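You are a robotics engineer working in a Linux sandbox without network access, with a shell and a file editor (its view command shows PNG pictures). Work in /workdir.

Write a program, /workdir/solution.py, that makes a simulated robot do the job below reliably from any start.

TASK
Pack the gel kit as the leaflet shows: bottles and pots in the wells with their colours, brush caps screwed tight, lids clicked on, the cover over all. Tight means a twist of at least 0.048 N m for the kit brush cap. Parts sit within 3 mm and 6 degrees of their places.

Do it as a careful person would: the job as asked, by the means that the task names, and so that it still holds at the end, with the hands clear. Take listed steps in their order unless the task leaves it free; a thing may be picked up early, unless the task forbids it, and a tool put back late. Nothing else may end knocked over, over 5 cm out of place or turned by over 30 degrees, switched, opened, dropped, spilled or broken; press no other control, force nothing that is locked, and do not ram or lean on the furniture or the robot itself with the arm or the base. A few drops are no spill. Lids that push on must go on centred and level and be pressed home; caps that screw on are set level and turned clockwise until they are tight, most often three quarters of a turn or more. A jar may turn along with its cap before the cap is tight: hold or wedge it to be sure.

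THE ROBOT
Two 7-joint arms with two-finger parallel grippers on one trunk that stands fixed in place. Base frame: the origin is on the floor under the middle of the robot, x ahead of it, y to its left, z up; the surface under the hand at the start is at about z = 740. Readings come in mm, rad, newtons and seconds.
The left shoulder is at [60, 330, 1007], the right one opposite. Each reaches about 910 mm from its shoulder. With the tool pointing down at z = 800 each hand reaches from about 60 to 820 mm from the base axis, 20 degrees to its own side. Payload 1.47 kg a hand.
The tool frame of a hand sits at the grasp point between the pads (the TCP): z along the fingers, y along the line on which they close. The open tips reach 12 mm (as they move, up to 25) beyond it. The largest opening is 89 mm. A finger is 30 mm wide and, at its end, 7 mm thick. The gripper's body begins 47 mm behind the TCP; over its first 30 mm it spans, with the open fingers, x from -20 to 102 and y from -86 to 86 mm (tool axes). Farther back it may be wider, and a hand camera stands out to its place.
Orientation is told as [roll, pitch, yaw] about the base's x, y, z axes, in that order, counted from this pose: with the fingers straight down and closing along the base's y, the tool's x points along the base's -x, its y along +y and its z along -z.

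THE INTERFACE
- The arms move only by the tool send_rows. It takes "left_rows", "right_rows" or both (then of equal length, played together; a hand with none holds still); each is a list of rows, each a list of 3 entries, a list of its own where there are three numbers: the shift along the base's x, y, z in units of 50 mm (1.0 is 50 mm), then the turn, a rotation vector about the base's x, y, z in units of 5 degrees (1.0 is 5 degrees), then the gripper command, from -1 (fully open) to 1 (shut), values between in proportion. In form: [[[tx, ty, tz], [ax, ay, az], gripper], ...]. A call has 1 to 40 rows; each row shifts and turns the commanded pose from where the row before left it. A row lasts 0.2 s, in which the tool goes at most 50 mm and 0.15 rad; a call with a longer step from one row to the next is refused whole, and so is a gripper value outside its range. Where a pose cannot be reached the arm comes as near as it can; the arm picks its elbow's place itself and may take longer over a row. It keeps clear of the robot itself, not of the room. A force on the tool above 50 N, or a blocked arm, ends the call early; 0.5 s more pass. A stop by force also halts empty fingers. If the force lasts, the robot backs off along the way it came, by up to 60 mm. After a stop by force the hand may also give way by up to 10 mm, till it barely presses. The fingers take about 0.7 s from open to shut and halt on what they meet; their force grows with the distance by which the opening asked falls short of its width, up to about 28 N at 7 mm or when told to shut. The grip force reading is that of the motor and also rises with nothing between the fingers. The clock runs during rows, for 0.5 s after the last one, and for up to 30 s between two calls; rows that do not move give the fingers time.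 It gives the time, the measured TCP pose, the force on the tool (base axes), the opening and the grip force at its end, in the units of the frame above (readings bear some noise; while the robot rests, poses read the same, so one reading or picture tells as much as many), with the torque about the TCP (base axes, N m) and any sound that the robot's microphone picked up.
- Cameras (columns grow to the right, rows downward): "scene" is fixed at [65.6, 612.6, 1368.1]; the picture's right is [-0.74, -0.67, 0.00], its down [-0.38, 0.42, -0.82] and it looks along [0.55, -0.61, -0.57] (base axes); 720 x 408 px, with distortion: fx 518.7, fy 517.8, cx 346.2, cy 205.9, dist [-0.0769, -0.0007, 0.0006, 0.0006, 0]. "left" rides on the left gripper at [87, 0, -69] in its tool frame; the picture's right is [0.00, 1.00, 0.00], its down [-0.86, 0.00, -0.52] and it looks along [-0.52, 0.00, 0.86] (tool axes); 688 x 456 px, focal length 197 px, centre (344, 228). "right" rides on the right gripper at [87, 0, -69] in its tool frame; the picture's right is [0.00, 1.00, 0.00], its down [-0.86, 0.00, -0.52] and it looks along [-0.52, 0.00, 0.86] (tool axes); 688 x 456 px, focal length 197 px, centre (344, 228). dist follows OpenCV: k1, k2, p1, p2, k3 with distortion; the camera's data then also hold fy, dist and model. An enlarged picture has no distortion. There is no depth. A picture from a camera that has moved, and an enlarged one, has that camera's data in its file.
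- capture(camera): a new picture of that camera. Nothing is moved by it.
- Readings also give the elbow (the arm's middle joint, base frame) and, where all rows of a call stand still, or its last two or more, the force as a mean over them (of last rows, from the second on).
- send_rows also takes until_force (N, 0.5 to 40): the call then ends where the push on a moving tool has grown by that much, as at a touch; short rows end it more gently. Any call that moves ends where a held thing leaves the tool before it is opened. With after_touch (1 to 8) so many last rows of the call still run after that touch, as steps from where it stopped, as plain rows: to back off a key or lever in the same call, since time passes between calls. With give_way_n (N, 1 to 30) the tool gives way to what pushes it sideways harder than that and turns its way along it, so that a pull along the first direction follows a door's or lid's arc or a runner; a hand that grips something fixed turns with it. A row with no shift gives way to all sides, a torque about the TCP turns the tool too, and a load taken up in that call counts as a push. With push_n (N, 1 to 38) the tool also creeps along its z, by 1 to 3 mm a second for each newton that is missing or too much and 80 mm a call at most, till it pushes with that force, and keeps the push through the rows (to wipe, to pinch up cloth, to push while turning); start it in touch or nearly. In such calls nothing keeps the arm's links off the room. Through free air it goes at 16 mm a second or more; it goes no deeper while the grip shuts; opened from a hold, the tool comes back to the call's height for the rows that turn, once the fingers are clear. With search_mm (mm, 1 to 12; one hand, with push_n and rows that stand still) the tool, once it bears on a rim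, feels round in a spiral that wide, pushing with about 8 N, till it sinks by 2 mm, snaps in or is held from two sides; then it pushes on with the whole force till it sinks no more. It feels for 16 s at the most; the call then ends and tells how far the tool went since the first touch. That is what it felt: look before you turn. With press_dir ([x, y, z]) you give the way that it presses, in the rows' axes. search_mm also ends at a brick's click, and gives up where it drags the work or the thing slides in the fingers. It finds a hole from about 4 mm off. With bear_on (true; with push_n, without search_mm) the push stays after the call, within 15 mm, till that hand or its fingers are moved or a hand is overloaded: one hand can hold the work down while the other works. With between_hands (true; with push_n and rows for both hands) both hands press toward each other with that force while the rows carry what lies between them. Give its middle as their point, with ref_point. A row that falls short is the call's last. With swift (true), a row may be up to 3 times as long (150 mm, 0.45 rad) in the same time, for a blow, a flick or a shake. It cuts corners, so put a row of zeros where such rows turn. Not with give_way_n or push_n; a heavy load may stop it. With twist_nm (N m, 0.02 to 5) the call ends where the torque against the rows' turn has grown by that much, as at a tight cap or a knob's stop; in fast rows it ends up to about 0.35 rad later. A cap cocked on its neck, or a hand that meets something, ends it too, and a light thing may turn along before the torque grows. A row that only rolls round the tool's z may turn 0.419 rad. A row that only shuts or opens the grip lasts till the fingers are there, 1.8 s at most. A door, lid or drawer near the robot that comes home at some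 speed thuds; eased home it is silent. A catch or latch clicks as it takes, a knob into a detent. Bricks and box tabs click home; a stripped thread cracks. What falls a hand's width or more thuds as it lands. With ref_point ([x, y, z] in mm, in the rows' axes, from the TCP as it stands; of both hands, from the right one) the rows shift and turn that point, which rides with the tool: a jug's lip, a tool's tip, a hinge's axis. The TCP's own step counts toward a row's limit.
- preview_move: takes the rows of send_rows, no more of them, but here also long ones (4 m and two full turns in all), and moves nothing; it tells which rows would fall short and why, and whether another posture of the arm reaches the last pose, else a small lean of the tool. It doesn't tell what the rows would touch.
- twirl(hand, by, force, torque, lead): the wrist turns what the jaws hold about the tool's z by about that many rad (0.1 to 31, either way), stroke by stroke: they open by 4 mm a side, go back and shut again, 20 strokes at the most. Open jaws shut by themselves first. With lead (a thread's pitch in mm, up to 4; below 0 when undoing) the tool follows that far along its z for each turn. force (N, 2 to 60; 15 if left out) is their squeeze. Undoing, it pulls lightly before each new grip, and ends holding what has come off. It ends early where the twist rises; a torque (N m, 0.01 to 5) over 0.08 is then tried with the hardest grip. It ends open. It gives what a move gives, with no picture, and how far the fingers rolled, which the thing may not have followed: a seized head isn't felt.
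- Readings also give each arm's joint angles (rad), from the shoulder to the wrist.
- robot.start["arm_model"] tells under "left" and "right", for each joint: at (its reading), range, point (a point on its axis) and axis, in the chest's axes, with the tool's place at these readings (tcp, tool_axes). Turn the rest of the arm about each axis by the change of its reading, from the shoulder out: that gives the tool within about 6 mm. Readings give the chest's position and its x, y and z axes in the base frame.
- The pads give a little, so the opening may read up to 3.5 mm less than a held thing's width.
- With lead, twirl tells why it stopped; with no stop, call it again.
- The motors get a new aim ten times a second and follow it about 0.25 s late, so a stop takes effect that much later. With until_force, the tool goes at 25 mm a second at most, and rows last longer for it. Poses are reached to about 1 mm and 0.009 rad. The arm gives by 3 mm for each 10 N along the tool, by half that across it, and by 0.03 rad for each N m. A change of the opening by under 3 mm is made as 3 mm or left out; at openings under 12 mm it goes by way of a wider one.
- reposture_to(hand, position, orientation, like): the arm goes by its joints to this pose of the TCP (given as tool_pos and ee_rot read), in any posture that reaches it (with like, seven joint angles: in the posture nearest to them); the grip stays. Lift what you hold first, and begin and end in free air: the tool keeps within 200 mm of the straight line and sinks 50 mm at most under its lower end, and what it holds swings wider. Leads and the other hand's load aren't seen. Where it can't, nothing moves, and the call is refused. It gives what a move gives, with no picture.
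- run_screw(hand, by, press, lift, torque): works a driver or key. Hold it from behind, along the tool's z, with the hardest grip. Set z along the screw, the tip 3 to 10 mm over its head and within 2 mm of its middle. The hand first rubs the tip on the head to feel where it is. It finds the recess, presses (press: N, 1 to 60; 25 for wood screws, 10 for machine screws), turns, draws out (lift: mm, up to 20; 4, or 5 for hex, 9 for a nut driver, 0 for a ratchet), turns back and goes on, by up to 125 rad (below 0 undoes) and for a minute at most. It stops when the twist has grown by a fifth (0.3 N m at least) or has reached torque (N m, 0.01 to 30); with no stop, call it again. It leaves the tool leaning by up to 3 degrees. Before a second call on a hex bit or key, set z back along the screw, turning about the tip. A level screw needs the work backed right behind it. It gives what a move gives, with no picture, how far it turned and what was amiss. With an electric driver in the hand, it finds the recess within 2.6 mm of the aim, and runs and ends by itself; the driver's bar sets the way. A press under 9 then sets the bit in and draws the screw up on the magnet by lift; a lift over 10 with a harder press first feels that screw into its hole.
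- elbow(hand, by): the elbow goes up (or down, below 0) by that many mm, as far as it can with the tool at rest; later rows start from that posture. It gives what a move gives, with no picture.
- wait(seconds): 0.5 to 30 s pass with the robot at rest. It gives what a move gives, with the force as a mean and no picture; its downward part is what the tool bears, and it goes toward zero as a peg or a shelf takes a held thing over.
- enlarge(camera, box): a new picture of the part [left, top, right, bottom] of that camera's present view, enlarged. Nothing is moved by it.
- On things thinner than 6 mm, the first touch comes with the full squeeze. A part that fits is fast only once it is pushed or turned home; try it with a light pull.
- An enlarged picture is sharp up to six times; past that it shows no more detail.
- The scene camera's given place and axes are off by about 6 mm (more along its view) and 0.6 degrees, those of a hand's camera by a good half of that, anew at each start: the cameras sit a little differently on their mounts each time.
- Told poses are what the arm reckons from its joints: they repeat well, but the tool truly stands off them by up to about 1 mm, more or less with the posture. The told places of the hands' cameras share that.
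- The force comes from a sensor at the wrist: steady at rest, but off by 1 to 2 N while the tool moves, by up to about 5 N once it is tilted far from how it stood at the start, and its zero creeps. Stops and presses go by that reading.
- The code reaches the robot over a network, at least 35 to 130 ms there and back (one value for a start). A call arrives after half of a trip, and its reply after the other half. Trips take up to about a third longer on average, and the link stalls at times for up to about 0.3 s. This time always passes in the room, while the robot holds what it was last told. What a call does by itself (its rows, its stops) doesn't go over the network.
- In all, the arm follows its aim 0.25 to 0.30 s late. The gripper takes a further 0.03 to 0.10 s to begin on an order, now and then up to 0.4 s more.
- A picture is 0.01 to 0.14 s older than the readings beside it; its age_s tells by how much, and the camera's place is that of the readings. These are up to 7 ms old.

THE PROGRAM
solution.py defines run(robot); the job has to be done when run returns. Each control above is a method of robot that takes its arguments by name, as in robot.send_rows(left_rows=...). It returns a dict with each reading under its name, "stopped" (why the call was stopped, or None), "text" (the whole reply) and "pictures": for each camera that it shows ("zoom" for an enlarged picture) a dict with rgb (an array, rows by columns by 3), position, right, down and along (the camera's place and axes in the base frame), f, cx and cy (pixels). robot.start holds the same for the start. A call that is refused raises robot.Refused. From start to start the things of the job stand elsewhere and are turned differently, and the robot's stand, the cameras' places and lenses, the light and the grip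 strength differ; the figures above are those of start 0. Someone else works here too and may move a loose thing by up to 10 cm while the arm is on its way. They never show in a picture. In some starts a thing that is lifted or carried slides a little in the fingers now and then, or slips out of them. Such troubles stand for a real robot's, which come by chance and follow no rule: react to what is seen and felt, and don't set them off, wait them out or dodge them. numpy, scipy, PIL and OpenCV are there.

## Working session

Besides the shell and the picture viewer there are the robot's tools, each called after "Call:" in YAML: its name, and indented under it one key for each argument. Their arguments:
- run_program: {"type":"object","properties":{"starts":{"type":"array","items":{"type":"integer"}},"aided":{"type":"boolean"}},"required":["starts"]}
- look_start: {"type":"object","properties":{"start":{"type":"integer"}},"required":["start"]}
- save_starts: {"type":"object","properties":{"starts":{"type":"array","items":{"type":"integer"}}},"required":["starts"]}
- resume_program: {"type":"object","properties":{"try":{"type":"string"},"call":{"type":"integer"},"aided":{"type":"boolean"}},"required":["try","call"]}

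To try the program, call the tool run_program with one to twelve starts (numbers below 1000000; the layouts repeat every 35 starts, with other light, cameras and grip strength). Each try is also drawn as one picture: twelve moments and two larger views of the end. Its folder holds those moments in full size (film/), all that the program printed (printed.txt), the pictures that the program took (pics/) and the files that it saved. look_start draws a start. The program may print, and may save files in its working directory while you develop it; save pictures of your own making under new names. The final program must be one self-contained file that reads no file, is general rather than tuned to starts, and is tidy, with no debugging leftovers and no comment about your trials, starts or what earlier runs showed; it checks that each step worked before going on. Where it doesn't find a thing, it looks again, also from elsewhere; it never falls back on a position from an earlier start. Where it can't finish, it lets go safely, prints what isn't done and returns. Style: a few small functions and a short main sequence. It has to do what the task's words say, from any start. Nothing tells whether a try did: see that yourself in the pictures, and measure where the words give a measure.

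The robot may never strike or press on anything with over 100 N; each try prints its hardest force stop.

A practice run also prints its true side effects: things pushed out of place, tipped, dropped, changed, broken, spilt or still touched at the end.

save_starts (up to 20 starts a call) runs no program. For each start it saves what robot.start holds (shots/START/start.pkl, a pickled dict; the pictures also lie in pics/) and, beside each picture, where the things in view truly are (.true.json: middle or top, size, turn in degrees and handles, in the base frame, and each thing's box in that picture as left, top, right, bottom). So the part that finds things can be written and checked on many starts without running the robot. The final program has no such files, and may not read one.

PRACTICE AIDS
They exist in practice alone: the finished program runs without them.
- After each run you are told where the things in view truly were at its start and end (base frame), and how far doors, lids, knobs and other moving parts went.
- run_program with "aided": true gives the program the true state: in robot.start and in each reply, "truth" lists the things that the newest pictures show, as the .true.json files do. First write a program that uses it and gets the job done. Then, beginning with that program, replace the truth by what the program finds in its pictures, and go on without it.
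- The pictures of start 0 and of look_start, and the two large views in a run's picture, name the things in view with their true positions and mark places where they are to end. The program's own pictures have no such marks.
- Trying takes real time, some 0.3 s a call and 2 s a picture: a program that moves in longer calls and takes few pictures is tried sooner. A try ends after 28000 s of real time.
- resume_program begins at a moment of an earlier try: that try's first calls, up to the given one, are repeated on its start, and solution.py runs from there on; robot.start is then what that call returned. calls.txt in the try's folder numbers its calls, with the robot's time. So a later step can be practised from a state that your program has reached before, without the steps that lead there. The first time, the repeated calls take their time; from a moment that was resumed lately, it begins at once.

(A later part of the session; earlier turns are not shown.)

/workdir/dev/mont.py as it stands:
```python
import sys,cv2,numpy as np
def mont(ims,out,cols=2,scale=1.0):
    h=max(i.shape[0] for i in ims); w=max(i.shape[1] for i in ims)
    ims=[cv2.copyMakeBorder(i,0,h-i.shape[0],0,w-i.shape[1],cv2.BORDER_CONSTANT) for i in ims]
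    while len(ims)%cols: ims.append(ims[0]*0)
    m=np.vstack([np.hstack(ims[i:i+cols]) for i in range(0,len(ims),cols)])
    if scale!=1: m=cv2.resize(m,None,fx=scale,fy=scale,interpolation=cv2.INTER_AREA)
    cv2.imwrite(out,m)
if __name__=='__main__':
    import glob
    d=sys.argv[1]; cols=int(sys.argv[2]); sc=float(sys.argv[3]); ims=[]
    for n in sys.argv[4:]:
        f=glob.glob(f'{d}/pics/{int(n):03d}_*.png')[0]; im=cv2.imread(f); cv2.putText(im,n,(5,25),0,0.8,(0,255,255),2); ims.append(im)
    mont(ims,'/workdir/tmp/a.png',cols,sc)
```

```bash
cd /workdir; cat src/b_kit.py; cat src/c_vision.py
```

```text
# ---------------------------------------------------------------- the kit

@dataclass(eq=False)
class Grip:
    """Where the pads may hold a part, in the part's own frame."""
    axis: np.ndarray
    width: float
    middle: tuple
    half: tuple
    cost: float = 0.0
    floor: float = 0.0


@dataclass(eq=False)
class Kind:
    """A shape, the ways it can rest (each with the span of yaw that looks different), its symmetries and grips."""
    pieces: list
    stances: list
    twins: list = field(default_factory=list)
    grips: list = field(default_factory=list)
    unseen: list = field(default_factory=list)

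    def __post_init__(self):
        self.skin = np.vstack([piece.skin() for piece in self.pieces + self.unseen])
        self.size = norm(self.pieces[0].half)


@dataclass(eq=False)
class Thing:
    name: str
    kind: Kind
    colour: str
    pose: np.ndarray = None
    seat: "Seat" = None
    label_votes: np.ndarray = field(default_factory=lambda: np.zeros(4))

    @property
    def middle(self):
        return apply(self.pose, self.kind.pieces[0].middle)


@dataclass(eq=False)
class Seat:
    """A place in the tray's frame; a part sinks by the depth to get there, and may stop short by the play."""
    name: str
    kind: Kind
    colour: str
    pose: np.ndarray
    depth: float = TRAY_TOP - WELL_FLOOR
    play: float = 5.0


def turns(count):
    return [pose(yaw=360 * step / count) for step in range(count)]


def grips(count, *spec, **options):
    return [Grip(turn[:3, 1], *spec, **options) for turn in turns(count)]


def lying(height):
    return pose((0, 0, height), pitch=90)


def inverted(height):
    return pose((0, 0, height), pitch=180)


UPRIGHT = pose()
BOTTLE = Kind([Prism(26, 26, 4.5, 0, 29, 0.6, 2), cylinder(11.2, 29, 40)],
              [(UPRIGHT, 90), (lying(13), 360)], turns(1), grips(4, 26, (0, 0, 14), (6, 6, 12)))
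CAP = Kind([cylinder(17.1, 0, 34, 0, 0.8), cylinder(4.4, -14, 0), cylinder(4.8, -25, -14, 1.2)],
           [(lying(8.6), 360), (inverted(34), 0)], turns(24), grips(24, 17.1, (0, 0, 19), (2, 2, 13)))
POT = Kind([cylinder(31.8, 0, 24, 1, 1), cylinder(27.8, 24, 30, 0, 1)],
           [(UPRIGHT, 0), (lying(15.9), 360), (inverted(30), 0)], turns(24), grips(24, 31.8, (0, 0, 12), (2, 2, 11)))
LID = Kind([cylinder(34, 0, 11, 0, 1)],
           [(UPRIGHT, 0), (inverted(11), 0), (lying(17), 180)], turns(24), grips(24, 34, (0, 0, 5), (2, 2, 5)))
BLOCK = Kind([Prism(24, 24, 1, -27.3, 27.3)], [(pose((0, 0, 27.3)), 90), (lying(12), 180)],
             [turn @ flip for turn in turns(4) for flip in (UPRIGHT, inverted(0))], grips(4, 24, (0, 0, 0), (6, 6, 25)))
BOARD = Kind([Prism(80, 26, 5.5, -2, 2)], [(pose((0, 0, 17), roll=90), 180), (pose((0, 0, 2)), 180)],
             [turn @ flip for turn in turns(2) for flip in (UPRIGHT, inverted(0))],
             [Grip(np.array([0, 0, side]), 4, (0, 0, 0), (9, 12, 0)) for side in (1, -1)])
COVER = Kind([Prism(50, 12, 2, 76, 92, 0, 1)], [(UPRIGHT, 180)], turns(2),
             grips(2, 12, (0, 0, 84), (12, 0, 7), floor=76), [Prism(204, 134, 0, 0, 76)])
RACK = Kind([Prism(212, 40, 3, 0, 12)], [(UPRIGHT, 180)])
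REST = Kind([Prism(170, 44, 3, 0, 32)], [(UPRIGHT, 180)])
LEAFLET = Kind([Prism(297, 420, 0, -2, 0, centre=(148.5, 0))], [(pose((0, 0, 2), pitch=-60), 360)],
               unseen=[Prism(170, 420, 0, -130, -2, centre=(85, 0))])
TRAY = Kind([Prism(126, 196, 5, WELL_FLOOR, TRAY_TOP)], [(UPRIGHT, 360)], unseen=[Prism(140, 210, 5, 0, WELL_FLOOR)])

BOTTLE_WELLS = {"red": (40, 72), "pink": (40, 24), "purple": (40, -24), "teal": (40, -72)}
POT_WELLS = {"gold": (-6, 72), "silver": (-6, 24), "blue": (-6, -24)}
BLOCK_WELL = (-6, -72)
SLOTS = {"left": (-48, 47), "right": (-48, -47)}
HOLES = ([ring(27.3, 27.3, 0, TRAY_TOP, at) for at in BOTTLE_WELLS.values()]
         + [ring(33.2, 33.2, 16.6, TRAY_TOP, at) for at in POT_WELLS.values()]
         + [ring(25.4, 25.4, 0, TRAY_TOP, BLOCK_WELL)] + [ring(5.3, 81.4, 0, TRAY_TOP, at) for at in SLOTS.values()])
TRAY_EDGES = [np.vstack(part) for part in zip(*(walk(loop, 4) for loop in HOLES + [TRAY.pieces[0].face[::-1]]))]

BOTTLE_SEATS = [Seat(f"{colour} bottle", BOTTLE, colour, pose((*at, WELL_FLOOR))) for colour, at in BOTTLE_WELLS.items()]
CAP_SEATS = [Seat(f"cap on the {colour} bottle", CAP, "white", pose((*at, 46.5)), 31, 8)
             for colour, at in BOTTLE_WELLS.items()]
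POT_SEATS = [Seat(f"{colour} pot", POT, colour, pose((*at, WELL_FLOOR))) for colour, at in POT_WELLS.items()]
LID_SEATS = [Seat(f"lid on the {colour} pot", LID, "black", pose((*at, 36.5)), 6, 3.5) for colour, at in POT_WELLS.items()]
TOOL_SEATS = [Seat(f"{side} emery board", BOARD, "rose", pose((*at, WELL_FLOOR + 13), roll=90, yaw=90))
              for side, at in SLOTS.items()] + [Seat("buffing block", BLOCK, "peach", pose((*BLOCK_WELL, WELL_FLOOR + 27.3)))]
COVER_SEATS = [Seat("cover", COVER, "gold", pose((0, 0, WELL_FLOOR), yaw=90))]
SEATS = BOTTLE_SEATS + CAP_SEATS + POT_SEATS + LID_SEATS + TOOL_SEATS + COVER_SEATS

# Each colour is a stretch of (log red/green, log blue/green), counted from the tray's top, and a tolerance.
COLOURS = {
    "red": ((0.8, 0.12), (2.2, 0.2), 0.16), "pink": ((0.42, 0.26), (0.66, 0.37), 0.07),
    "purple": ((0.29, 0.54), (0.52, 1.05), 0.12), "teal": ((-0.4, 0.12), (-1.9, 0.14), 0.12),
    "blue": ((-0.2, 0.57), (-0.7, 0.86), 0.15), "gold": ((0.2, -0.45), (0.21, -1.1), 0.12),
    "peach": ((0.15, -0.06), (0.28, -0.13), 0.045), "wood": ((0.16, -0.22), (0.24, -0.31), 0.06),
    "rose": ((0.24, 0.2), (0.33, 0.19), 0.05), "paper": ((-0.04, 0.06), (0.02, 0.05), 0.05),
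    "silver": ((-0.07, 0.15), (0.01, 0.13), 0.045), "white": ((-0.05, 0.09), (0.02, 0.08), 0.045),
    "black": ((-0.06, 0.14), (0.02, 0.12), 0.055),
}
BRIGHTNESS = {"black": (-9, -0.45), "silver": (-0.8, 9), "white": (-0.5, 9), "paper": (-0.6, 9)}


# ---------------------------------------------------------------- pictures

class View:
    """One picture, the camera that took it, and the solids that may hide things in it."""

    def __init__(self, picture, mount_error=np.eye(4), white=(0, 0), solids=()):
        axes = np.c_[picture["right"], picture["down"], picture["along"]]
        self.told = pose(picture["position"])
        self.told[:3, :3] = Rotation.from_matrix(axes).as_matrix()
        self.camera = self.told @ mount_error
        self.eye = self.camera[:3, 3]
        self.focal, self.centre = picture["f"], np.array([picture["cx"], picture["cy"]]) - 0.5
        self.image = cv2.GaussianBlur(picture["rgb"].astype("f4"), (0, 0), 1.0)
        self.white, self.solids, self.maps = white, list(solids), {}

    def pixels(self, points):
        local = apply(inv(self.camera), points)
        return local[..., :2] / local[..., 2:].clip(1) * self.focal + self.centre

    def point_at(self, pixel, z):
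        ray = self.camera[:3, :3] @ np.append((pixel - self.centre) / self.focal, 1)
        return self.eye + ray * (z - self.eye[2]) / min(ray[2], -0.05)

    def scale(self, point):
        """Pixels per mm at that point."""
        return self.focal / max(apply(inv(self.camera), point)[2], 20)

    def shows(self, points, solids=()):
        pixels = self.pixels(points)
        seen = ((pixels > 3) & (pixels < np.array(self.image.shape[1::-1]) - 4)).all(1)
        for frame, prism in self.solids + list(solids) if seen.any() else ():
            back = inv(frame)
            seen &= ~prism.blocks(apply(back, points), apply(back, self.eye))
        return seen

    def tint(self):
        """Per pixel: log red/green, log blue/green and log brightness against the picture's usual one."""
        if "tint" not in self.maps:
            red, green, blue = np.log(self.image + 4).transpose(2, 0, 1)
            light = (red + green + blue) / 3
            self.maps["tint"] = red - green, blue - green, light - np.percentile(light[::4, ::4], 60)
        return self.maps["tint"]

    def likeness(self, colour):
        """Per pixel, from 0 to 1, how well it has that colour."""
        if colour not in self.maps:
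            start, end, tolerance = COLOURS[colour]
            red, blue, light = self.tint()
            red, blue = red - float(self.white[0] + start[0]), blue - float(self.white[1] + start[1])
            x, y = end[0] - start[0], end[1] - start[1]
            along = ((red * x + blue * y) / (x * x + y * y)).clip(0, 1)
            darkest, lightest = BRIGHTNESS.get(colour, (-9, 9))
            miss = np.hypot(red - along * x, blue - along * y) / tolerance + abs(light - light.clip(darkest, lightest)) * 5
            self.maps[colour] = 1 / (1 + miss ** 4)
        return self.maps[colour]

    def edges(self, level):
        """Per pixel of the picture shrunk by 2 ** level and for eight directions, from 0 to 1, how clear an edge it is."""
        if level not in self.maps:
            small = cv2.resize(self.image, None, fx=0.5 ** level, fy=0.5 ** level, interpolation=cv2.INTER_AREA)
            small = np.log(cv2.GaussianBlur(small, (0, 0), 0.6) + 25)
            small += 1.5 * (small - small.mean(2, keepdims=True))
            right, down = (cv2.Sobel(small, -1, x, 1 - x, scale=1 / 8) for x in (1, 0))
            across = np.stack([norm(right * float(np.cos(a)) + down * float(np.sin(a)), axis=2)
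                               for a in np.arange(8) * np.pi / 8], -1)
            across = (across - np.roll(across, 4, 2)).clip(0)
            across = (across - cv2.GaussianBlur(across, (0, 0), 3)).clip(0)
            self.maps[level] = cv2.GaussianBlur(np.tanh(across / 0.02), (0, 0), 0.7).astype("f2")
        return self.maps[level]


def sample(image, pixels):
    pixels = np.atleast_2d(pixels).astype("f4").reshape(len(pixels), -1, 2)
    return cv2.remap(image, pixels, None, cv2.INTER_LINEAR, borderMode=cv2.BORDER_REPLICATE)


def solids_of(things):
    return [(thing.pose, piece) for thing in things for piece in thing.kind.pieces]


def outline(view, kind, where):
    """Points, in the thing's own frame, on the edges that the view should show, and the edges' directions."""
    if kind is TRAY:
        return TRAY_EDGES
    found = []
    for piece in kind.pieces:
        hull = cv2.convexHull(view.pixels(apply(where, piece.corners)).astype("f4"), returnPoints=False)
        points, ways = walk(piece.corners[hull[:, 0]], kind.size / 11)
        eye = apply(inv(where), view.eye)
        for other in kind.pieces:
            if other is not piece:
                free = ~other.blocks(points, eye)
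                points, ways = points[free], ways[free]
        found.append((points, ways))
    return [np.vstack(part) for part in zip(*found)]


def normals(view, where, points, ways):
    along = view.pixels(apply(where, points + 0.1 * ways)) - view.pixels(apply(where, points))
    return along[:, ::-1] * [-1, 1] / (norm(along, axis=1, keepdims=True) + 1e-9)


def search(views, thing, guesses, reach, step, solids=()):
    """Slides each guessed pose over level ground. Gives the best match of outline and colour: (score, pose)."""
    kind, best = thing.kind, (0.0, guesses[0])
    offsets = grid(*[np.arange(-(reach // step), reach // step + 1) * step] * 2, [0])
    body = kind.pieces[0]
    for guess in guesses:
        total, weight = np.zeros(len(offsets)), 0.4
        for view in views:
            points, ways = outline(view, kind, guess)
            seen = view.shows(apply(guess, points), solids)
            if seen.mean() < 0.4:
                continue
            points, ways = points[seen], ways[seen]
            normal = normals(view, guess, points, ways)
            direction = np.rint(np.arctan2(normal[:, 1], normal[:, 0]) * 8 / np.pi).astype(int) % 8
            level = int(np.clip(np.rint(np.log2(step * view.scale(guess[:3, 3]) / 1.7)), 0, 4))
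            edges = view.edges(level)
            at = ((view.pixels(apply(guess, points) + offsets[:, None]) + 0.5) / 2 ** level).astype(int)
            at = at.clip(0, np.array(edges.shape[1::-1]) - 1)
            edge = edges[at[..., 1], at[..., 0], direction].mean(1, dtype="f4")
            rim = points[body.distance(points) < 0.1][::2] - body.middle
            inner, outer = (sample(view.likeness(thing.colour), view.pixels(
                apply(guess, body.middle + np.vstack([rim * share for share in shares] + [[0, 0, 0]])) + offsets[:, None]
            )).mean(1) for shares in ((0.4, 0.8), (1.35,)))
            total += seen.mean() * edge * (0.25 + 0.75 * (inner * 1.3).clip(0, 1)) * (1 - 0.5 * outer)
            weight += seen.mean()
        if total.max() / weight > best[0]:
            best = total.max() / weight, shifted(guess, offsets[total.argmax()])
    return best


def match_edges(view, kind, where, reach, solids):
    """The outline's points that have an edge nearby, that edge's pixels and normals, and how many were looked for."""
    points, ways = outline(view, kind, where)
    seen = view.shows(apply(where, points), solids)
    points, ways = points[seen], ways[seen]
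    if not len(points):
        return points, points[:, :2], points[:, :2], 0
    pixels, normal = view.pixels(apply(where, points)), normals(view, where, points, ways)
    steps = np.arange(-reach - 1.5, reach + 1.6, 0.5)
    lines = pixels[:, None] + steps[:, None] * normal[:, None]
    profile = sum(sample(view.image, lines + side * normal[:, None, ::-1] * [1, -1]) for side in (-2, 0, 2)) / 3
    slope = profile[:, 2:] - profile[:, :-2]
    slope = slope.sum(2).clip(0) / 1.7 if kind is TRAY else norm(slope, axis=2)
    before, here, after, steps = slope[:, :-2], slope[:, 1:-1], slope[:, 2:], steps[2:-2]
    merit = (here >= after) * (here > before) * (here > 1.5) * np.sqrt(here) * np.exp(-0.5 * (steps / reach) ** 2)
    pick = np.arange(len(points)), merit.argmax(1)
    offset = steps[pick[1]] + 0.25 * (before - after)[pick] / (before - 2 * here + after)[pick].clip(None, -1e-6)
    found = merit[pick] > 0
    return points[found], (pixels + offset[:, None] * normal)[found], normal[found], len(points)


def refine(views, kind, place, spread, reach, solids=()):
    """Fits the parameters of place(view, parameters), a pose, so that the outline lies on the pictures' edges.

    The spread tells how far from zero each is expected, the reach how many pixels off an edge may be.
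    Gives the parameters and the share of the outline that found its edge.
    """
    spread, values = np.array(spread, float), np.zeros(len(spread))
    for span in [*np.geomspace(max(reach, 3), 2.5, 3 + int(reach / 5)), 2.5]:
        matches = [match_edges(view, kind, place(view, values), span, solids) for view in views]

        def misses(trial):
            return np.concatenate([((view.pixels(apply(place(view, trial), points)) - hits) * normal).sum(1)
                                   for view, (points, hits, normal, _) in zip(views, matches)])

        miss = misses(values)
        slopes = np.stack([misses(values + nudge) - miss for nudge in 0.01 * np.eye(len(values))], 1) / 0.01
        change = np.zeros(len(values))
        for _ in range(5):
            weighted = slopes.T * 0.2 / (1 + ((miss + slopes @ change) / (span / 2.5)) ** 2) ** 2
            change = -np.linalg.solve(weighted @ slopes + np.diag(spread ** -2), weighted @ miss + values / spread ** 2)
        values = values + change
    return values, (abs(misses(values)) < 1.5).sum() / max(sum(match[3] for match in matches), 15)


def adjust(views, kind, guess, spread, reach, solids=(), axes=np.eye(3)):
    """Refines a pose by shifts along and turns about the given axes; the reach is in mm. Gives (share, pose)."""
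    centre = pose(kind.pieces[0].middle)

    def place(_, values):
        return moved(guess @ centre, axes @ values[:3], axes @ values[3:]) @ inv(centre)

    reach *= max(view.scale(guess[:3, 3]) for view in views)
    values, share = refine(views, kind, place, np.clip(spread, 1e-3, None), reach, solids)
    return share, place(None, values)


def spot_tray(view, step=3):
    """The tray's rough pose, by matching its pattern of wells with the picture seen from above: (score, pose)."""
    def detail(image):
        return cv2.GaussianBlur(image, (0, 0), 0.7) - cv2.GaussianBlur(image, (0, 0), 4)

    places = grid(np.arange(150, 1000, step), np.arange(-500, 500, step), [TABLE + TRAY_TOP])
    places = places.reshape(len(np.unique(places[:, 0])), -1, 3)
    above = detail(np.log(sample(view.image[..., 1], view.pixels(places)) + 15))
    best, half = (0.0, None), 114 // step
    for yaw in range(-180, 180, 4):
        pattern = np.full((2 * half + 1,) * 2, 0.6, "f4")
        for loop, shade in [(TRAY.unseen[0].face, 0), (TRAY.pieces[0].face, 1)] + [(hole, 0.2) for hole in HOLES]:
            corners = (apply(pose(yaw=yaw), loop)[:, 1::-1] / step + half) * 16
            cv2.fillConvexPoly(pattern, corners.astype("i4"), shade, shift=4)
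        _, score, _, (column, row) = cv2.minMaxLoc(cv2.matchTemplate(above, detail(pattern), cv2.TM_CCOEFF_NORMED))
        if score > best[0]:
            best = score, pose((*places[row + half, column + half, :2], TABLE), yaw=yaw)
    return best


def blobs(views, thing, z):
    """Places at that height where the pictures show a patch of the thing's colour, the clearest first."""
    found = []
    for view in views:
        size = np.sort(thing.kind.pieces[0].half)[1:].mean() * view.scale(view.point_at(view.centre, z)) / 4
        likeness = cv2.resize(view.likeness(thing.colour), None, fx=0.25, fy=0.25, interpolation=cv2.INTER_AREA)
        patch = cv2.GaussianBlur(likeness, (0, 0), 0.6 * size) - 0.7 * cv2.GaussianBlur(likeness, (0, 0), 1.5 * size)
        peaks = (patch == cv2.dilate(patch, np.ones((5, 5)))) & (patch > 0.05)
        found += [(patch[row, column], view.point_at(np.array([column, row]) * 4 + 1.5, z))
                  for row, column in np.argwhere(peaks)]
    places = []
    for _, place in sorted(found, key=lambda blob: -blob[0]):
        if all(norm(place - other) > 0.5 * thing.kind.size for other in places):
            places.append(place)
    return places
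```

```bash
cd /workdir; cat tmp/d1.py; cat tmp/vis1.py; cat dev/collect.py; cat dev/mshots.py
```

```text
import glob,pickle,time,sys
for f in('a_geometry','b_kit','c_vision'): exec(open(f'/workdir/src/{f}.py').read())
np.set_printoptions(linewidth=200,suppress=True,precision=2)
CAL=pickle.load(open('tmp/cal1.pkl','rb'))
def yawof(T): return np.degrees(np.arctan2(T[1,0],T[0,0]))
def fingers(tool,w=88):
    tip=-29.6+np.sqrt(55**2-(w/2-9)**2)
    return [(tool,Prism(32,22,0,tip-60,tip+1,centre=(0,s*(w/2+10)))) for s in(1,-1)]
def loadrun(d):
    S=pickle.load(open(d+'/shots.pkl','rb')); white={}
    for cam in('left','right'):
        v=View([c for c in S if c['cam']==cam][1],CAL[d,cam][0]); P=apply(CAL[d,cam][1],grid([-33],spaced(-85,85,5),[TRAY_TOP]))
        white[cam]=[np.median(sample(m,v.pixels(P))) for m in v.tint()[:2]]
    V=[View(c,CAL[d,c['cam']][0],white[c['cam']],fingers(c['tool'])) for c in S if c['tag']=='tile']
    truth={(t['name'],tuple(np.round(t['centre']))):t for c in S for t in c['truth']}
    return S,V,list(truth.values()),white
if __name__=='__main__':
  for d in sorted(glob.glob('runs/009*')+glob.glob('runs/010*'))[int(sys.argv[1]):int(sys.argv[2])]:
    S,V,truth,white=loadrun(d); TR=CAL[d,'right'][1]; t0=time.time()
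    W=[View(c,CAL[d,c['cam']][0],white[c['cam']],fingers(c['tool'])) for c in S if c['tag']=='wide']
    lf=Thing('leaflet',LEAFLET,'paper')
    s,T=search(W+V,lf,[TR@pose((220,0,0),yaw=a)@LEAFLET.stances[0][0] for a in range(-15,16,3)],140,10); sh,lf.pose=adjust(W+V,LEAFLET,T,[20,20,0,0,0,3],12)
    print(d,'leaflet %.2f %.2f'%(s,sh),(inv(TR)@lf.pose)[:2,3],yawof(lf.pose).round(1),'%.1f'%(time.time()-t0))
    solids=solids_of([lf,Thing('tray',TRAY,'',TR)])
    for kind,col in dict.fromkeys([(s.kind,s.colour) for s in SEATS]+[(RACK,'wood'),(REST,'wood')]):
        th=Thing('',kind,col); st,span=kind.stances[0]; mid=apply(st,kind.pieces[0].middle); t0=time.time(); res=[]
        B=blobs(V,th,TABLE+mid[2]); B=[b for b in B if TRAY.unseen[0].distance(apply(inv(TR),b)*[1,1,0])>0 and any(v.shows(b[None],solids[:1])[0] for v in V)]
        for b in B[:12]:
            near=[v for v in V if v.shows(b[None],solids[:1])[0]]
            G=[pose(b,yaw=a)@pose(-mid)@st for a in np.arange(0,max(span,1),np.clip(300/kind.size,5,15))]
            step=max(2.5,kind.size/20)
            s,T=search(near,th,G,5*step,step,solids); sh,T=adjust(near,kind,T,[3,3,0,0,0,8],3,solids); s2=search(near,th,[T],1,1,solids)[0]
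            c=apply(T,kind.pieces[0].middle); tt=min(truth,key=lambda t:norm((c-t['centre'])[:2])); e=norm((c-tt['centre'])[:2])
            if all(norm(c-r[2])>5 for r in res): res.append((s2,'%.2f/%.2f/%d:%s'%(s2,sh,len(near),tt['name'].replace('kit ','')[:6]+'%.0f'%e if e<20 else '-'),c))
        print('  %-6s %2d %.1fs'%(col,len(B),time.time()-t0),*[r[1] for r in sorted(res,key=lambda r:-r[0])[:7]])
exec(open('/workdir/src/a_geometry.py').read())
import glob,pickle
np.set_printoptions(linewidth=200,suppress=True,precision=2)
class View:
    def __init__(self, picture, correction=np.eye(4)):
        self.told = pose(picture["position"])
        self.told[:3, :3] = Rotation.from_matrix(np.c_[picture["right"], picture["down"], picture["along"]]).as_matrix()
        self.camera = self.told @ correction
        self.focal = picture["f"]
        self.centre = np.array([picture["cx"], picture["cy"]]) - 0.5
        self.rgb=picture['rgb']
        self.image = np.log(cv2.GaussianBlur(picture["rgb"].astype("f4"), (0, 0), 1.0) + 15)
    def pixels(self, points):
        local = apply(inv(self.camera), points)
        return local[..., :2] / local[..., 2:].clip(1) * self.focal + self.centre
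    def inside(self, px, m=4):
        return ((px > m) & (px < np.array(self.image.shape[1::-1]) - m - 1)).all(-1)
    def sample(self, image, px):
        px=np.asarray(px,'f4')
        return cv2.remap(image, px[..., 0], px[..., 1], cv2.INTER_LINEAR, borderMode=cv2.BORDER_REPLICATE)
WELLS=[ring(27.3,27.3,0,TRAY_TOP,(40,y)) for y in(72,24,-24,-72)]+[ring(33.2,33.2,16.6,TRAY_TOP,(-6,y)) for y in(72,24,-24)]+[ring(25.4,25.4,0,TRAY_TOP,(-6,-72))]+[ring(5.3,81.4,0,TRAY_TOP,(-48,y)) for y in(47,-47)]
OUT=ring(126,196,5,TRAY_TOP)
RP,RW=map(np.vstack,zip(*[walk(l,5) for l in WELLS+[OUT[::-1]]]))
def match(view,where,P,W,reach,signed):
    px=view.pixels(apply(where,P)); t=view.pixels(apply(where,P+.1*W))-px; t/=norm(t,axis=1)[:,None]+1e-9
    n=t[:,::-1]*[-1,1]
    s=np.arange(-reach-1.5,reach+1.6,.5)
    prof=sum(view.sample(view.image,px[:,None]+s[:,None]*n[:,None]+o*t[:,None]) for o in(-2,0,2))/3
    g=prof[:,2:]-prof[:,:-2]; s=s[1:-1]
    g=g.sum(2).clip(0)/3**.5 if signed else norm(g,axis=2)
    peak=(g[:,1:-1]>=g[:,2:])&(g[:,1:-1]>g[:,:-2])
    val=peak*np.sqrt(g[:,1:-1])*np.exp(-.5*(s[1:-1]/reach)**2)
    k=val.argmax(1)+1; i=np.arange(len(P)); a,b,c=g[i,k-1],g[i,k],g[i,k+1]
    off=s[k]+.25*(a-c)/np.minimum(a-2*b+c,-1e-6)
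    ok=peak[i,k-1]&(b>.02)&view.inside(px)
    return P[ok],(px+off[:,None]*n)[ok],n[ok],len(P)
def refine(views,edges,place,spread,reaches,signed=False):
    x=np.zeros(len(spread)); spread=np.array(spread,float)
    for reach in reaches:
        M=[match(v,place(v,x),*edges(v,place(v,x)),reach,signed) for v in views]
        def res(x): return np.concatenate([((v.pixels(apply(place(v,x),P))-hit)*n).sum(1) for v,(P,hit,n,_) in zip(views,M)])
        r=res(x); J=np.stack([res(x+d)-r for d in np.eye(len(x))*.01],1)*100; dx=0*x
        for it in range(5):
            w=1/(1+((r+J@dx)/max(.6,reach/3))**2)**2*.2
            dx=-np.linalg.solve(J.T*w@J+np.diag(spread**-2),J.T*w@r+x/spread**2)
        x=x+dx
    r=res(x); return x,(abs(r)<1).sum()/sum(m[3] for m in M),np.median(abs(r))
def tray_guess(view,step=3):
    xs,ys=np.arange(200,1000,step),np.arange(-450,450,step)
    px=view.pixels(grid(xs,ys,[TABLE+TRAY_TOP])).reshape(len(xs),len(ys),2)
    sharp=lambda im: cv2.GaussianBlur(im,(0,0),.7)-cv2.GaussianBlur(im,(0,0),4)
    im=sharp(view.sample(view.image[...,1],px)); best=[]
    for yaw in range(-180,180,4):
        t=np.full((77,77),.6,'f4')
        for loop,sh in [(ring(140,210,5,0),0),(OUT,1)]+[(w,.2) for w in WELLS]:
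            cv2.fillConvexPoly(t,((apply(pose(yaw=yaw),loop)[:,1::-1]/step+38)*16).astype('i4'),sh,shift=4)
        m=cv2.matchTemplate(im,sharp(t),cv2.TM_CCOEFF_NORMED); i,j=np.unravel_index(m.argmax(),m.shape)
        best.append((m.max(),xs[i+38],ys[j+38],yaw))
    return max(best)
def calibrate(pics,T0):
    V=[View(p) for p in pics]
    corr=lambda x: pose(x[3:6],*x[6:9])@np.diag([1,1,1+x[9]/100,1])
    def place(v,x): return v.told@inv(corr(x))@inv(v.told)@T0@pose([x[0],x[1],x[10]],yaw=x[2])
    x,sup,med=refine(V,lambda v,T:(RP,RW),place,[15,15,3,5,5,5,.7,.7,.7,.5,.5],(30,24,18,14,10,7,5,3,2,2),True)
    return x,sup,med,corr(x),T0@pose([x[0],x[1],0],yaw=x[2])
if __name__=='__main__':
  import time; CAL={}
  for d in sorted(glob.glob('runs/009*')+glob.glob('runs/010*')):
    S=pickle.load(open(d+'/shots.pkl','rb'))
    for cam in('left','right'):
        P=[c for c in S if c['cam']==cam]; t=time.time()
        g=tray_guess(View(P[0])); x,sup,med,C,T=calibrate(P[1:4],pose([g[1],g[2],TABLE],yaw=g[3]))
        CAL[d,cam]=C,T
        print(d[-7:],cam[0],np.array(g),'tray',T[:2,3],'%.2f'%np.degrees(np.arctan2(T[1,0],T[0,0])),x[3:],'%.2f %.2f'%(sup,med),'%.1f'%(time.time()-t))
  pickle.dump(CAL,open('tmp/cal1.pkl','wb'))
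import itertools, pickle, time
import cv2
import numpy as np
from scipy.spatial.transform import Rotation
TABLE=740.
def pose(at=(0,0,0),roll=0,pitch=0,yaw=0):
    T=np.eye(4); T[:3,:3]=Rotation.from_euler('xyz',[roll,pitch,yaw],degrees=True).as_matrix(); T[:3,3]=at; return T
def apply(T,P): return np.asarray(P,float)@T[:3,:3].T+T[:3,3]
inv=np.linalg.inv
DOWN=np.diag([-1.,1,-1,1])
MOUNT=pose([86.62,0,-69.97],pitch=-31.1)@pose(yaw=90)
class Hand:
    def __init__(s,robot,side):
        s.robot,s.side=robot,side; s.sign=1 if side=='left' else -1
        s.shoulder=np.array([60,330*s.sign,1007.]); s.g=-1; s.read(robot.start)
    def read(s,r):
        s.pose=pose(r[s.side+'_tool_pos'],*np.degrees(r[s.side+'_ee_rot']))@DOWN; s.q=r[s.side+'_joint angles']; return r
    def bearing(s,p): return np.degrees(np.arctan2(p[1]-s.shoulder[1],p[0]-s.shoulder[0]))
    def angles(s,T):
        a=Rotation.from_matrix((T@DOWN)[:3,:3]).as_euler('xyz',degrees=True); b=s.bearing(T[:3,3]); a[2]=b+(a[2]-b)%360; return np.r_[T[:3,3],a]
    def slack(s,T):
        f=inv(T)[:3]@np.r_[s.shoulder,1]+[0,0,247]; return 648.8-np.hypot(f[2],np.hypot(f[0],f[1])-76)
    def path(s,stops):
        W=[s.angles(T) for T in [s.pose]+stops]; out=[s.pose]
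        for a,b in zip(W,W[1:]):
            n=int(max(np.linalg.norm((b-a)[:3])/45,np.linalg.norm((b-a)[3:])/8))+1
            out+=[pose(v[:3],*v[3:])@DOWN for v in np.linspace(a,b,n+1)[1:]]
        return out
    def play(s,P,**k):
        rows=[[((b-a)[:3,3]/50).tolist(),(Rotation.from_matrix(b[:3,:3]@a[:3,:3].T).as_rotvec(degrees=True)/5).tolist(),s.g] for a,b in zip(P,P[1:])]
        for i in range(0,len(rows),40): r=s.read(s.robot.send_rows(**{s.side+'_rows':rows[i:i+40]},**k))
        err=np.linalg.norm((s.pose-P[-1])[:3,3])
        if r['stopped'] or 'reach' in r['text'] or err>4: print(s.side,'err',err,s.angles(P[-1]).round(),s.slack(P[-1]),r['text'].split('\n')[-2:])
    def go(s,*stops): s.play(s.path(list(stops)))
    def unwind(s):
        ax=np.sign(s.robot.start['arm_model'][s.side]['axis'][6][2]); t=-np.degrees(s.q[6])*ax*.8
        s.play([s.pose@pose(yaw=-a) for a in np.linspace(0,t,20)])
    def shot(s,target=None,half=0,tag=''):
        if target is None: r=s.robot.capture(camera=s.side)
        else:
            d=apply(inv(s.pose@MOUNT),target); u=d[:2]/d[2]*197.4+[344,228]; h=half*197.4/d[2]
            r=s.robot.enlarge(camera=s.side,box=[int(v) for v in np.clip(np.r_[u-[1.5*h,h],u+[1.5*h,h]],0,[688,456]*2)])
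        c=dict(list(r['pictures'].values())[0]); c.update(cam=s.side,tag=tag,truth=r.get('truth'),tool=s.pose); SHOTS.append(c); return c
    def view(s,target,dist,pitch,yaw,half,tag):
        for p,k in [(p,k) for k in(1,.6,0) for p in range(pitch,51,5)]:
            T=pose(pitch=p,yaw=s.bearing(target)+180+yaw*k)@DOWN
            T[:3,3]=target-apply(T@MOUNT,dist*np.array([0,-.27,.96]))
            if s.slack(T)>25: break
        s.go(T); return s.shot(target,half,tag)
SHOTS=[]
def find(c,s=3):
    X,Y=np.meshgrid(np.arange(200,950,s),np.arange(-350,350,s),indexing='ij')
    d=(np.stack([X,Y,0*X+766.6],-1)-c['position'])@np.stack([c['right'],c['down'],c['along']],1); u=(d[...,:2]/d[...,2:]*c['f']+[c['cx'],c['cy']]).astype('f4')
    im=cv2.remap(c['rgb'][:,:,1].astype('f4'),u[...,0],u[...,1],cv2.INTER_LINEAR,borderMode=cv2.BORDER_REPLICATE)
    im=np.log(im+8); im=im-cv2.GaussianBlur(im,(0,0),4)
    x,y=np.meshgrid(np.arange(-114,115,s),np.arange(-114,115,s),indexing='ij')
    t=np.where((abs(x)<63)&(abs(y)<98),1.,np.where((abs(x)<70)&(abs(y)<105),0,.6))
    for k in (-72,-24,24,72): t[(abs(x-40)<13.6)&(abs(y-k)<13.6)]=.2; t[np.hypot(x+6,y-k)<16]=.2
    t[(abs(x+48)<2.7)&(abs(abs(y)-47)<41)]=.2; t=t.astype('f4'); t=cv2.GaussianBlur(t,(0,0),.7)-cv2.GaussianBlur(t,(0,0),4)
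    m=cv2.matchTemplate(im,t,cv2.TM_CCOEFF_NORMED); i,j=np.unravel_index(m.argmax(),m.shape); h=len(t)//2
    return round(float(m.max()),2),int(X[i+h,j+h]),int(Y[i+h,j+h])
def run(robot):
  t0=time.time()
  try:
    H=[Hand(robot,'left'),Hand(robot,'right')]
    park=lambda h: pose([300,450*h.sign,1020],0,20,180)@DOWN
    for h in H: h.unwind(); h.go(park(h))
    for h in H:
        h.go(pose([400,150*h.sign,1000],0,45,180)@DOWN); c=h.shot([600,0,760],270,'wide'); f=find(c); print(f); tray=np.array([f[1],f[2],766.])
        for p,y in ((45,0),(10,-60),(10,60)): h.view(tray,240,p,y,100,'tray')
        for x,y in ((170,0),(170,370),(-130,370),(-130,0)):
            h.view(tray+[x,y*h.sign,-26],430,25 if x>0 else 12,0,200,'tile')
        h.go(park(h))
    print('clock',robot.wait(seconds=.5)['clock'],'wall',time.time()-t0,time.strftime('%X'))
  finally: pickle.dump(SHOTS,open('shots.pkl','wb'))
import sys,pickle,cv2,glob
sys.path.insert(0,'/workdir/dev')
from mont import mont
d=sorted(glob.glob('/workdir/runs/%s*'%sys.argv[1]))[-1]; S=pickle.load(open(d+'/shots.pkl','rb')); ims=[]
for n in sys.argv[4:]:
    im=S[int(n)]['rgb'][:,:,::-1].copy(); cv2.putText(im,n+' '+S[int(n)]['tag'],(5,25),0,0.8,(0,255,255),2); ims.append(im)
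mont(ims,'/workdir/tmp/a.png',int(sys.argv[2]),float(sys.argv[3]))
```

View /workdir/start0/pics/000_scene.png

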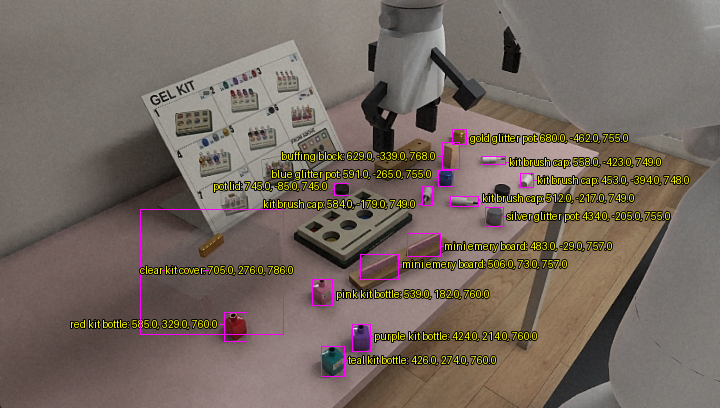

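```bash
cd /workdir; cat dev/e3.py; cat dev/lib0.py; ls runs; cat dev/mont.py; cat shots/0/pics/000_scene.true.json | head -c 3500
```

```text
def run(robot):
  try:
    L=Arm(robot,'left'); Rr=Arm(robot,'right'); L.g=G(26); Rr.g=G(30); QUIET[0]=True
    L.go(L.cp+[0,0,80]); L.go([450,200,950],[0,0,90])
    # gripper side views
    L.go([520,60,930],[0,0,90]); Rr.go([480,-130,990],[0,70,225])
    for w in (88,30):
        L.grip(G(w)); k=zoom(Rr,L.p+[0,0,70],130,'side'); k['lp']=L.p.copy(); k['lR']=L.R.copy(); k['lgap']=L.gap
    L.go([520,60,930],[0,0,180])
    for w in (30,88):
        L.grip(G(w)); k=zoom(Rr,L.p+[0,0,70],130,'side'); k['lp']=L.p.copy(); k['lR']=L.R.copy(); k['lgap']=L.gap
    L.go([420,330,950],[0,0,180]); QUIET[0]=False
    e=[0,0,180]; Rr.grip(G(48)); Rr.go([433,-204.5,900],e); Rr.go([433,-204.5,781],e); zoom(Rr,[433,-204.5,755],30,'pot')
    Rr.grip(G(24)); zoom(Rr,[433,-204.5,755],30,'pot')
    Rr.go([433,-204.5,830]); W=[624.3,24.6]; Rr.go([*W,830]); Rr.go([*W,814]); zoom(Rr,[*W,775],40,'hover')
    Rr.go([W[0]+1.5,W[1],790],until_force=3,step=3)
    r=Rr.show('search',robot.send_rows(right_rows=[[[0,0,0],[0,0,0],Rr.g]]*3,push_n=6,search_mm=4)); Rr.sync(); tr(r,'silver')
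    Rr.grip(G(42)); Rr.go([*W,860]); c=zoom(Rr,[*W,775],40,'in'); tr(c,'silver')
    P=[475.8,-318.3]; Rr.grip(G(50)); Rr.go([*P,860]); Rr.go([*P,766]);  zoom(Rr,[*P,745],30,'lid'); Rr.grip(G(26)); zoom(Rr,[*P,745],30,'lid')
    Rr.go([*P,830]); Rr.go([*W,830]); Rr.go([*W,815]); zoom(Rr,[*W,785],40,'hover')
    Rr.go([*W,795],until_force=3,step=3); still(Rr); zoom(Rr,[*W,785],30,'on')
    Rr.grip(G(42)); Rr.go([*W,835]); zoom(Rr,[*W,785],30,'on'); Rr.grip(G(14))
    Rr.go([*W,800],until_force=3,step=3); still(Rr)
    for i in range(14):
        r=Rr.go(Rr.cp+[0,0,-1.0])
        if Rr.F[2]>42 or r['stopped']: break
    Rr.go([*W,830]); Rr.grip(G(50)); zoom(Rr,[*W,785],30,'pressed')
  finally:
    dump()
import numpy as np, pickle, time
from scipy.spatial.transform import Rotation as Rot
R0=np.diag([-1.,1,-1])
def rv(v): return Rot.from_rotvec(v).as_matrix()
D=np.pi/180
def ori(e): return Rot.from_euler('xyz',np.array(e)*D).as_matrix()@R0
class Arm:
    def __init__(s,robot,side):
        s.r=robot; s.side=side; s.g=-1; s.S=np.array([60,330 if side=='left' else -330,1007.]); s.read(robot.start); s.sync()
    def sync(s): s.cp=s.p.copy(); s.ce=s.e.copy()
    def az(s,p): return np.arctan2(p[1]-s.S[1],p[0]-s.S[0])/D
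    def read(s,r):
        s.last=r
        s.p=np.array(r[s.side+'_tool_pos']); s.e=np.array(r[s.side+'_ee_rot'])/D; s.R=ori(s.e)
        s.q=np.array(r[s.side+'_joint angles']); s.gap=r[s.side+'_finger_gap']; s.F=np.array(r[s.side+'_force']); s.T=np.array(r[s.side+'_torque'])
        want=s.az(s.p)+180+s.q[6]/D*(1 if s.side=='left' else -1)
        s.e[2]+=360*np.round((want-s.e[2])/360)
        return r
    def rows(s,ways,step=45,rstep=8):
        p,e=s.cp,s.ce; out=[]
        for p2,e2 in ways:
            p2=np.array(p2,float); e2=np.array(e2,float)
            n=max(1,int(np.ceil(max(np.linalg.norm(p2-p)/step,np.linalg.norm(e2-e)/rstep))))
            for i in range(n):
                w=Rot.from_matrix(ori(e+(e2-e)*(i+1)/n)@ori(e+(e2-e)*i/n).T).as_rotvec()
                out+=[[((p2-p)/n/50).tolist(),(w/(5*D)).tolist(),s.g]]
            p,e=p2,e2
        return out
    def send(s,rows,**k):
        for i in range(0,len(rows),40):
            r=s.read(s.r.send_rows(**{s.side+'_rows':rows[i:i+40]},**k))
            if r['stopped']: break
        return r
    def go(s,p,e=None,step=45,via=(),**k):
        e=s.ce.copy() if e is None else np.array(e,float)
        p=np.array(p,float); p0=s.cp.copy()
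        r=s.send(s.rows(list(via)+[(p,e)],step),**k)
        s.cp,s.ce=p,e
        if r['stopped']:
            u=(p-p0)/max(np.linalg.norm(p-p0),1e-6); s.cp=p0+u*((s.p-p0)@u)
        if 'out of reach' in r['text']: s.sync()
        if not QUIET[0] or extra(r): print(s.side[0],'go',F(p),F(e,0),'err',F(s.p-p),F(s.e-e),'F',F(s.F),'q',F(s.q[4:],2),'t',r['clock'],extra(r))
        return r
    def grip(s,g):
        s.g=g; r=s.send([[[0,0,0],[0,0,0],g]]); print(s.side,'grip',round(g,2),'gap',s.gap,r[s.side+'_grip_force'],'F',s.F,'p',s.p,extra(r)); return r
    def show(s,tag,r):
        s.read(r); print(s.side[0],tag,F(s.p),F(s.e),'F',F(s.F),'T',F(s.T,2),'gap',s.gap,r[s.side+'_grip_force'],'t',r['clock'],extra(r)); return r
KNOWN=('tool_pos','ee_rot','_force','mean force','_torque','finger_gap','joint angles','_elbow','chest ','clock','joints allow')
QUIET=[False]
def F(v,n=1): return '('+' '.join('%.*f'%(n,x) for x in v)+')'
def extra(r): return [l.split('; the commanded pose now')[0].replace('the force on the tool changed by as much as was asked','touch') for l in r['text'].split('\n') if not any(k in l.split(':')[0] for k in KNOWN)]
SHOTS=[]
def shot(robot,cam,box=None,tag=''):
    r=robot.capture(camera=cam) if box is None else robot.enlarge(camera=cam,box=[int(b) for b in box])
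    c=dict(list(r['pictures'].values())[0]); c['cam']=cam; c['tag']=tag; c['truth']=r.get('truth')
    SHOTS.append(c); return c,r
def dump(): pickle.dump(SHOTS,open('shots.pkl','wb'))
def proj(c,P):
    d=np.asarray(P,float)-c['position']; z=d@c['along']
    return np.stack([d@c['right']/z*c['f']+c['cx'],d@c['down']/z*c['f']+c['cy']],-1)
def hand_cam(a):
    return dict(position=a.p+a.R@[86.6,0,-70],right=a.R@[0,1,0],down=a.R@[-.8563,0,-.5165],along=a.R@[-.5165,0,.8563],f=197.4,cx=344,cy=228)
def zoom(a,P,half,tag=''):
    c=hand_cam(a); u=proj(c,P); d=(np.array(P)-c['position'])@c['along']; h=half*197.4/d
    u=np.clip(u,[20,20],[668,436])
    k,r=shot(a.r,a.side,[max(0,u[0]-1.5*h),max(0,u[1]-h),min(688,u[0]+1.5*h),min(456,u[1]+h)],tag)
    k['p']=a.p.copy(); k['R']=a.R.copy(); k['gap']=a.gap
    return k
def view(a,target,yaw,pitch,dist,half,tag,pre=None):
    e=[0,pitch,yaw]; R=ori(e)
    cam=np.array(target)-dist*(R@[-.5165,0,.8563])
    p=cam-R@[86.6,0,-70]
    a.go(p,e,via=pre or ())
    k=zoom(a,target,half,tag); print('  shot',len(SHOTS)-1,tag,k['f'])
def G(w): return float(np.clip(1-2*w/88.7,-1,1))
def still(a,n=3,**k): return a.show('still',a.r.send_rows(**{a.side+'_rows':[[[0,0,0],[0,0,0],a.g]]*n},**k))
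def tr(r,name): print('   truth',[(t['centre'],t['yaw'],t['tilt']) for t in r.get('truth',[]) if name in t['name']])
def tool(a,P,e,off): return np.array(P,float)-ori(e)@np.array(off,float)
003_start0
004_start0
005_start0
006_start0
007_start0
008_start0
009_start10
009_start17
009_start31
009_start8
010_start12
010_start13
010_start16
010_start20
010_start23
010_start28
010_start3
010_start33
010_start4
010_start6
010_start7
010_start9
011_start3
import sys,cv2,numpy as np
def mont(ims,out,cols=2,scale=1.0):
    h=max(i.shape[0] for i in ims); w=max(i.shape[1] for i in ims)
    ims=[cv2.copyMakeBorder(i,0,h-i.shape[0],0,w-i.shape[1],cv2.BORDER_CONSTANT) for i in ims]
    while len(ims)%cols: ims.append(ims[0]*0)
    m=np.vstack([np.hstack(ims[i:i+cols]) for i in range(0,len(ims),cols)])
    if scale!=1: m=cv2.resize(m,None,fx=scale,fy=scale,interpolation=cv2.INTER_AREA)
    cv2.imwrite(out,m)
if __name__=='__main__':
    import glob
    d=sys.argv[1]; cols=int(sys.argv[2]); sc=float(sys.argv[3]); ims=[]
    for n in sys.argv[4:]:
        f=glob.glob(f'{d}/pics/{int(n):03d}_*.png')[0]; im=cv2.imread(f); cv2.putText(im,n,(5,25),0,0.8,(0,255,255),2); ims.append(im)
    mont(ims,'/workdir/tmp/a.png',cols,sc)
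{"time_s": 0.0, "things": [{"name": "red kit bottle", "centre": [585.0, 329.0, 760.0], "size": [26.0, 26.0, 40.0], "yaw": 0.0, "tilt": 0, "foot_top_z": [740.0, 780.0], "box": [224, 312, 247, 341]}, {"name": "pink kit bottle", "centre": [539.0, 182.0, 760.0], "size": [26.0, 26.0, 40.0], "yaw": -94.0, "tilt": 0, "foot_top_z": [740.0, 780.0], "box": [312, 279, 332, 305]}, {"name": "purple kit bottle", "centre": [424.0, 214.0, 760.0], "size": [26.0, 26.0, 40.0], "yaw": 140.0, "tilt": 0, "foot_top_z": [740.0, 780.0], "box": [352, 324, 370, 351]}, {"name": "teal kit bottle", "centre": [426.0, 274.0, 760.0], "size": [26.0, 26.0, 40.0], "yaw": -95.0, "tilt": 0, "foot_top_z": [740.0, 780.0], "box": [321, 346, 344, 376]}, {"name": "gold glitter pot", "centre": [680.0, -462.0, 755.0], "size": [32.0, 32.0, 30.0], "yaw": -138.0, "tilt": 0, "foot_top_z": [740.0, 770.0], "box": [452, 129, 466, 144]}, {"name": "silver glitter pot", "centre": [434.0, -205.0, 755.0], "size": [32.0, 32.0, 30.0], "yaw": 15.0, "tilt": 0, "foot_top_z": [740.0, 770.0], "box": [485, 207, 503, 226]}, {"name": "blue glitter pot", "centre": [591.0, -265.0, 755.0], "size": [32.0, 32.0, 30.0], "yaw": -81.0, "tilt": 0, "foot_top_z": [740.0, 770.0], "box": [438, 170, 453, 186]}, {"name": "buffing block", "centre": [629.0, -339.0, 768.0], "size": [24.0, 24.0, 55.0], "yaw": 86.0, "tilt": 0, "foot_top_z": [740.0, 795.0], "box": [442, 142, 459, 169]}, {"name": "mini emery board", "centre": [506.0, 73.0, 757.0], "size": [80.0, 4.0, 26.0], "yaw": -103.0, "tilt": 0, "foot_top_z": [744.0, 770.0], "box": [360, 254, 398, 279]}, {"name": "mini emery board", "centre": [483.0, -29.0, 757.0], "size": [80.0, 4.0, 26.0], "yaw": -103.0, "tilt": 0, "foot_top_z": [744.0, 770.0], "box": [407, 233, 440, 256]}, {"name": "clear kit cover",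 "centre": [705.0, 276.0, 786.0], "size": [204.0, 134.0, 92.0], "yaw": 101.0, "tilt": 0, "foot_top_z": [740.0, 832.0], "box": [140, 209, 283, 334]}, {"name": "kit brush cap", "centre": [453.0, -394.0, 748.0], "size": [18.0, 18.0, 59.0], "yaw": -172.0, "tilt": 90, "foot_top_z": [737.0, 760.0], "box": [520, 173, 533, 187]}, {"name": "kit brush cap", "centre": [512.0, -217.0, 749.0], "size": [18.0, 18.0, 59.0], "yaw": 120.0, "tilt": 90, "foot_top_z": [736.0, 761.0], "box": [450, 196, 478, 206]}, {"name": "kit brush cap", "centre": [558.0, -423.0, 749.0], "size": [18.0, 18.0, 59.0], "yaw": -44.0, "tilt": 90, "foot_top_z": [737.0, 760.0], "box": [481, 156, 505, 164]}, {"name": "kit brush cap", "centre": [584.0, -179.0, 749.0], "size": [18.0, 18.0, 59.0], "yaw": -155.0, "tilt": 90, "foot_top_z": [737.0, 760.0], "box": [422, 186, 432, 205]}, {"name": "pot lid", "centre": [745.0, -85.0, 745.0], "size": [35.0, 35.0, 11.0], "yaw": 34.0, "tilt": 0, "foot_top_z": [740.0, 751.0], "box": [334, 183, 349, 195]}]}
```

```bash
cd /workdir; python dev/mshots.py 009_start10 2 1.0 1 2 4 5 6 7; ls runs/009_start10 runs/009_start10/pics | head -50; cat dev/e2.py
```

```text
runs/009_start10:
calls.txt
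film
film.png
pics
printed.txt
shots.pkl
solution.py

runs/009_start10/pics:
000_left.json
000_left.png
000_right.json
000_right.png
000_scene.json
000_scene.png
008_zoom.json
008_zoom.png
010_zoom.json
010_zoom.png
013_zoom.json
013_zoom.png
016_zoom.json
016_zoom.png
018_zoom.json
018_zoom.png
020_zoom.json
020_zoom.png
023_zoom.json
023_zoom.png
025_zoom.json
025_zoom.png
029_zoom.json
029_zoom.png
032_zoom.json
032_zoom.png
034_zoom.json
034_zoom.png
037_zoom.json
037_zoom.png
039_zoom.json
039_zoom.png
042_zoom.json
042_zoom.png
044_zoom.json
044_zoom.png
047_zoom.json
047_zoom.png
def run(robot):
  try:
    L=Arm(robot,'left'); Rr=Arm(robot,'right')
    W=np.array([670.7,22.4])
    L.g=G(36)
    L.go([450,330,950],[0,0,180])
    d=-np.array([np.cos(30*D),np.sin(30*D),0]); C=np.array([508.2,-218.8,748.6])-d*20
    e=[0,-30,210]; off=[7,0,20.5]; p=tool(Rr,C,e,off); Rr.grip(G(36))
    Rr.go(p+[0,0,120],e); Rr.go(p+[0,0,20],e);  Rr.go(p,e,until_force=3,step=4)
    for dd in ([.5,0,0],[.5,0,0],[.5,0,0],[-.5,0,0],[-.5,0,0],[-.5,0,0],[0,.5,0],[0,.5,0],[0,-.5,0],[0,-.5,0]):
        Rr.go(Rr.cp+dd)
    zoom(Rr,C,35,'pre')
    Rr.grip(G(8)); zoom(Rr,C,35,'held'); Rr.go(p+[0,0,130],e)
    N=np.array([670.3,24.6,792]); e=[0,60,210]
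    p=tool(Rr,N+[0,0,25+20],e,off)
    Rr.go(p+[-100,-60,70],[0,0,210]); Rr.go(p+[0,0,30],e); Rr.go(p+[0,0,5],e); c=zoom(Rr,N+[0,0,35],30,'hover'); tr(c,'cap')
    shot(robot,'scene',[300,150,400,230],'scene')
    Rr.go(p+[0,0,-36],e,until_force=3,step=3); still(Rr); c=zoom(Rr,N+[0,0,5],30,'in'); tr(c,'cap')
    shot(robot,'scene',[300,150,400,230],'scene')
    Rr.grip(G(30)); c,r=shot(robot,'scene',[300,150,400,230],'scene'); tr(c,'cap')
    Rr.go(Rr.p-Rr.R[:,2]*50,e); Rr.go([450,-300,950],[0,0,180])
    L.grip(G(34)); L.go([*W,880],[0,0,180]); L.go([*W,826],[0,0,180],until_force=3); zoom(L,[*W,805],30,'top')
    L.grip(G(10)); zoom(L,[*W,805],30,'top')
    for i in range(2):
        r=L.show('twirl',robot.twirl(hand='left',by=9,force=15,torque=.07,lead=2.5))
        c=zoom(L,[*W,805],30,'twirl'); tr(c,'cap'); tr(c,'pink')
  finally:
    dump()
```

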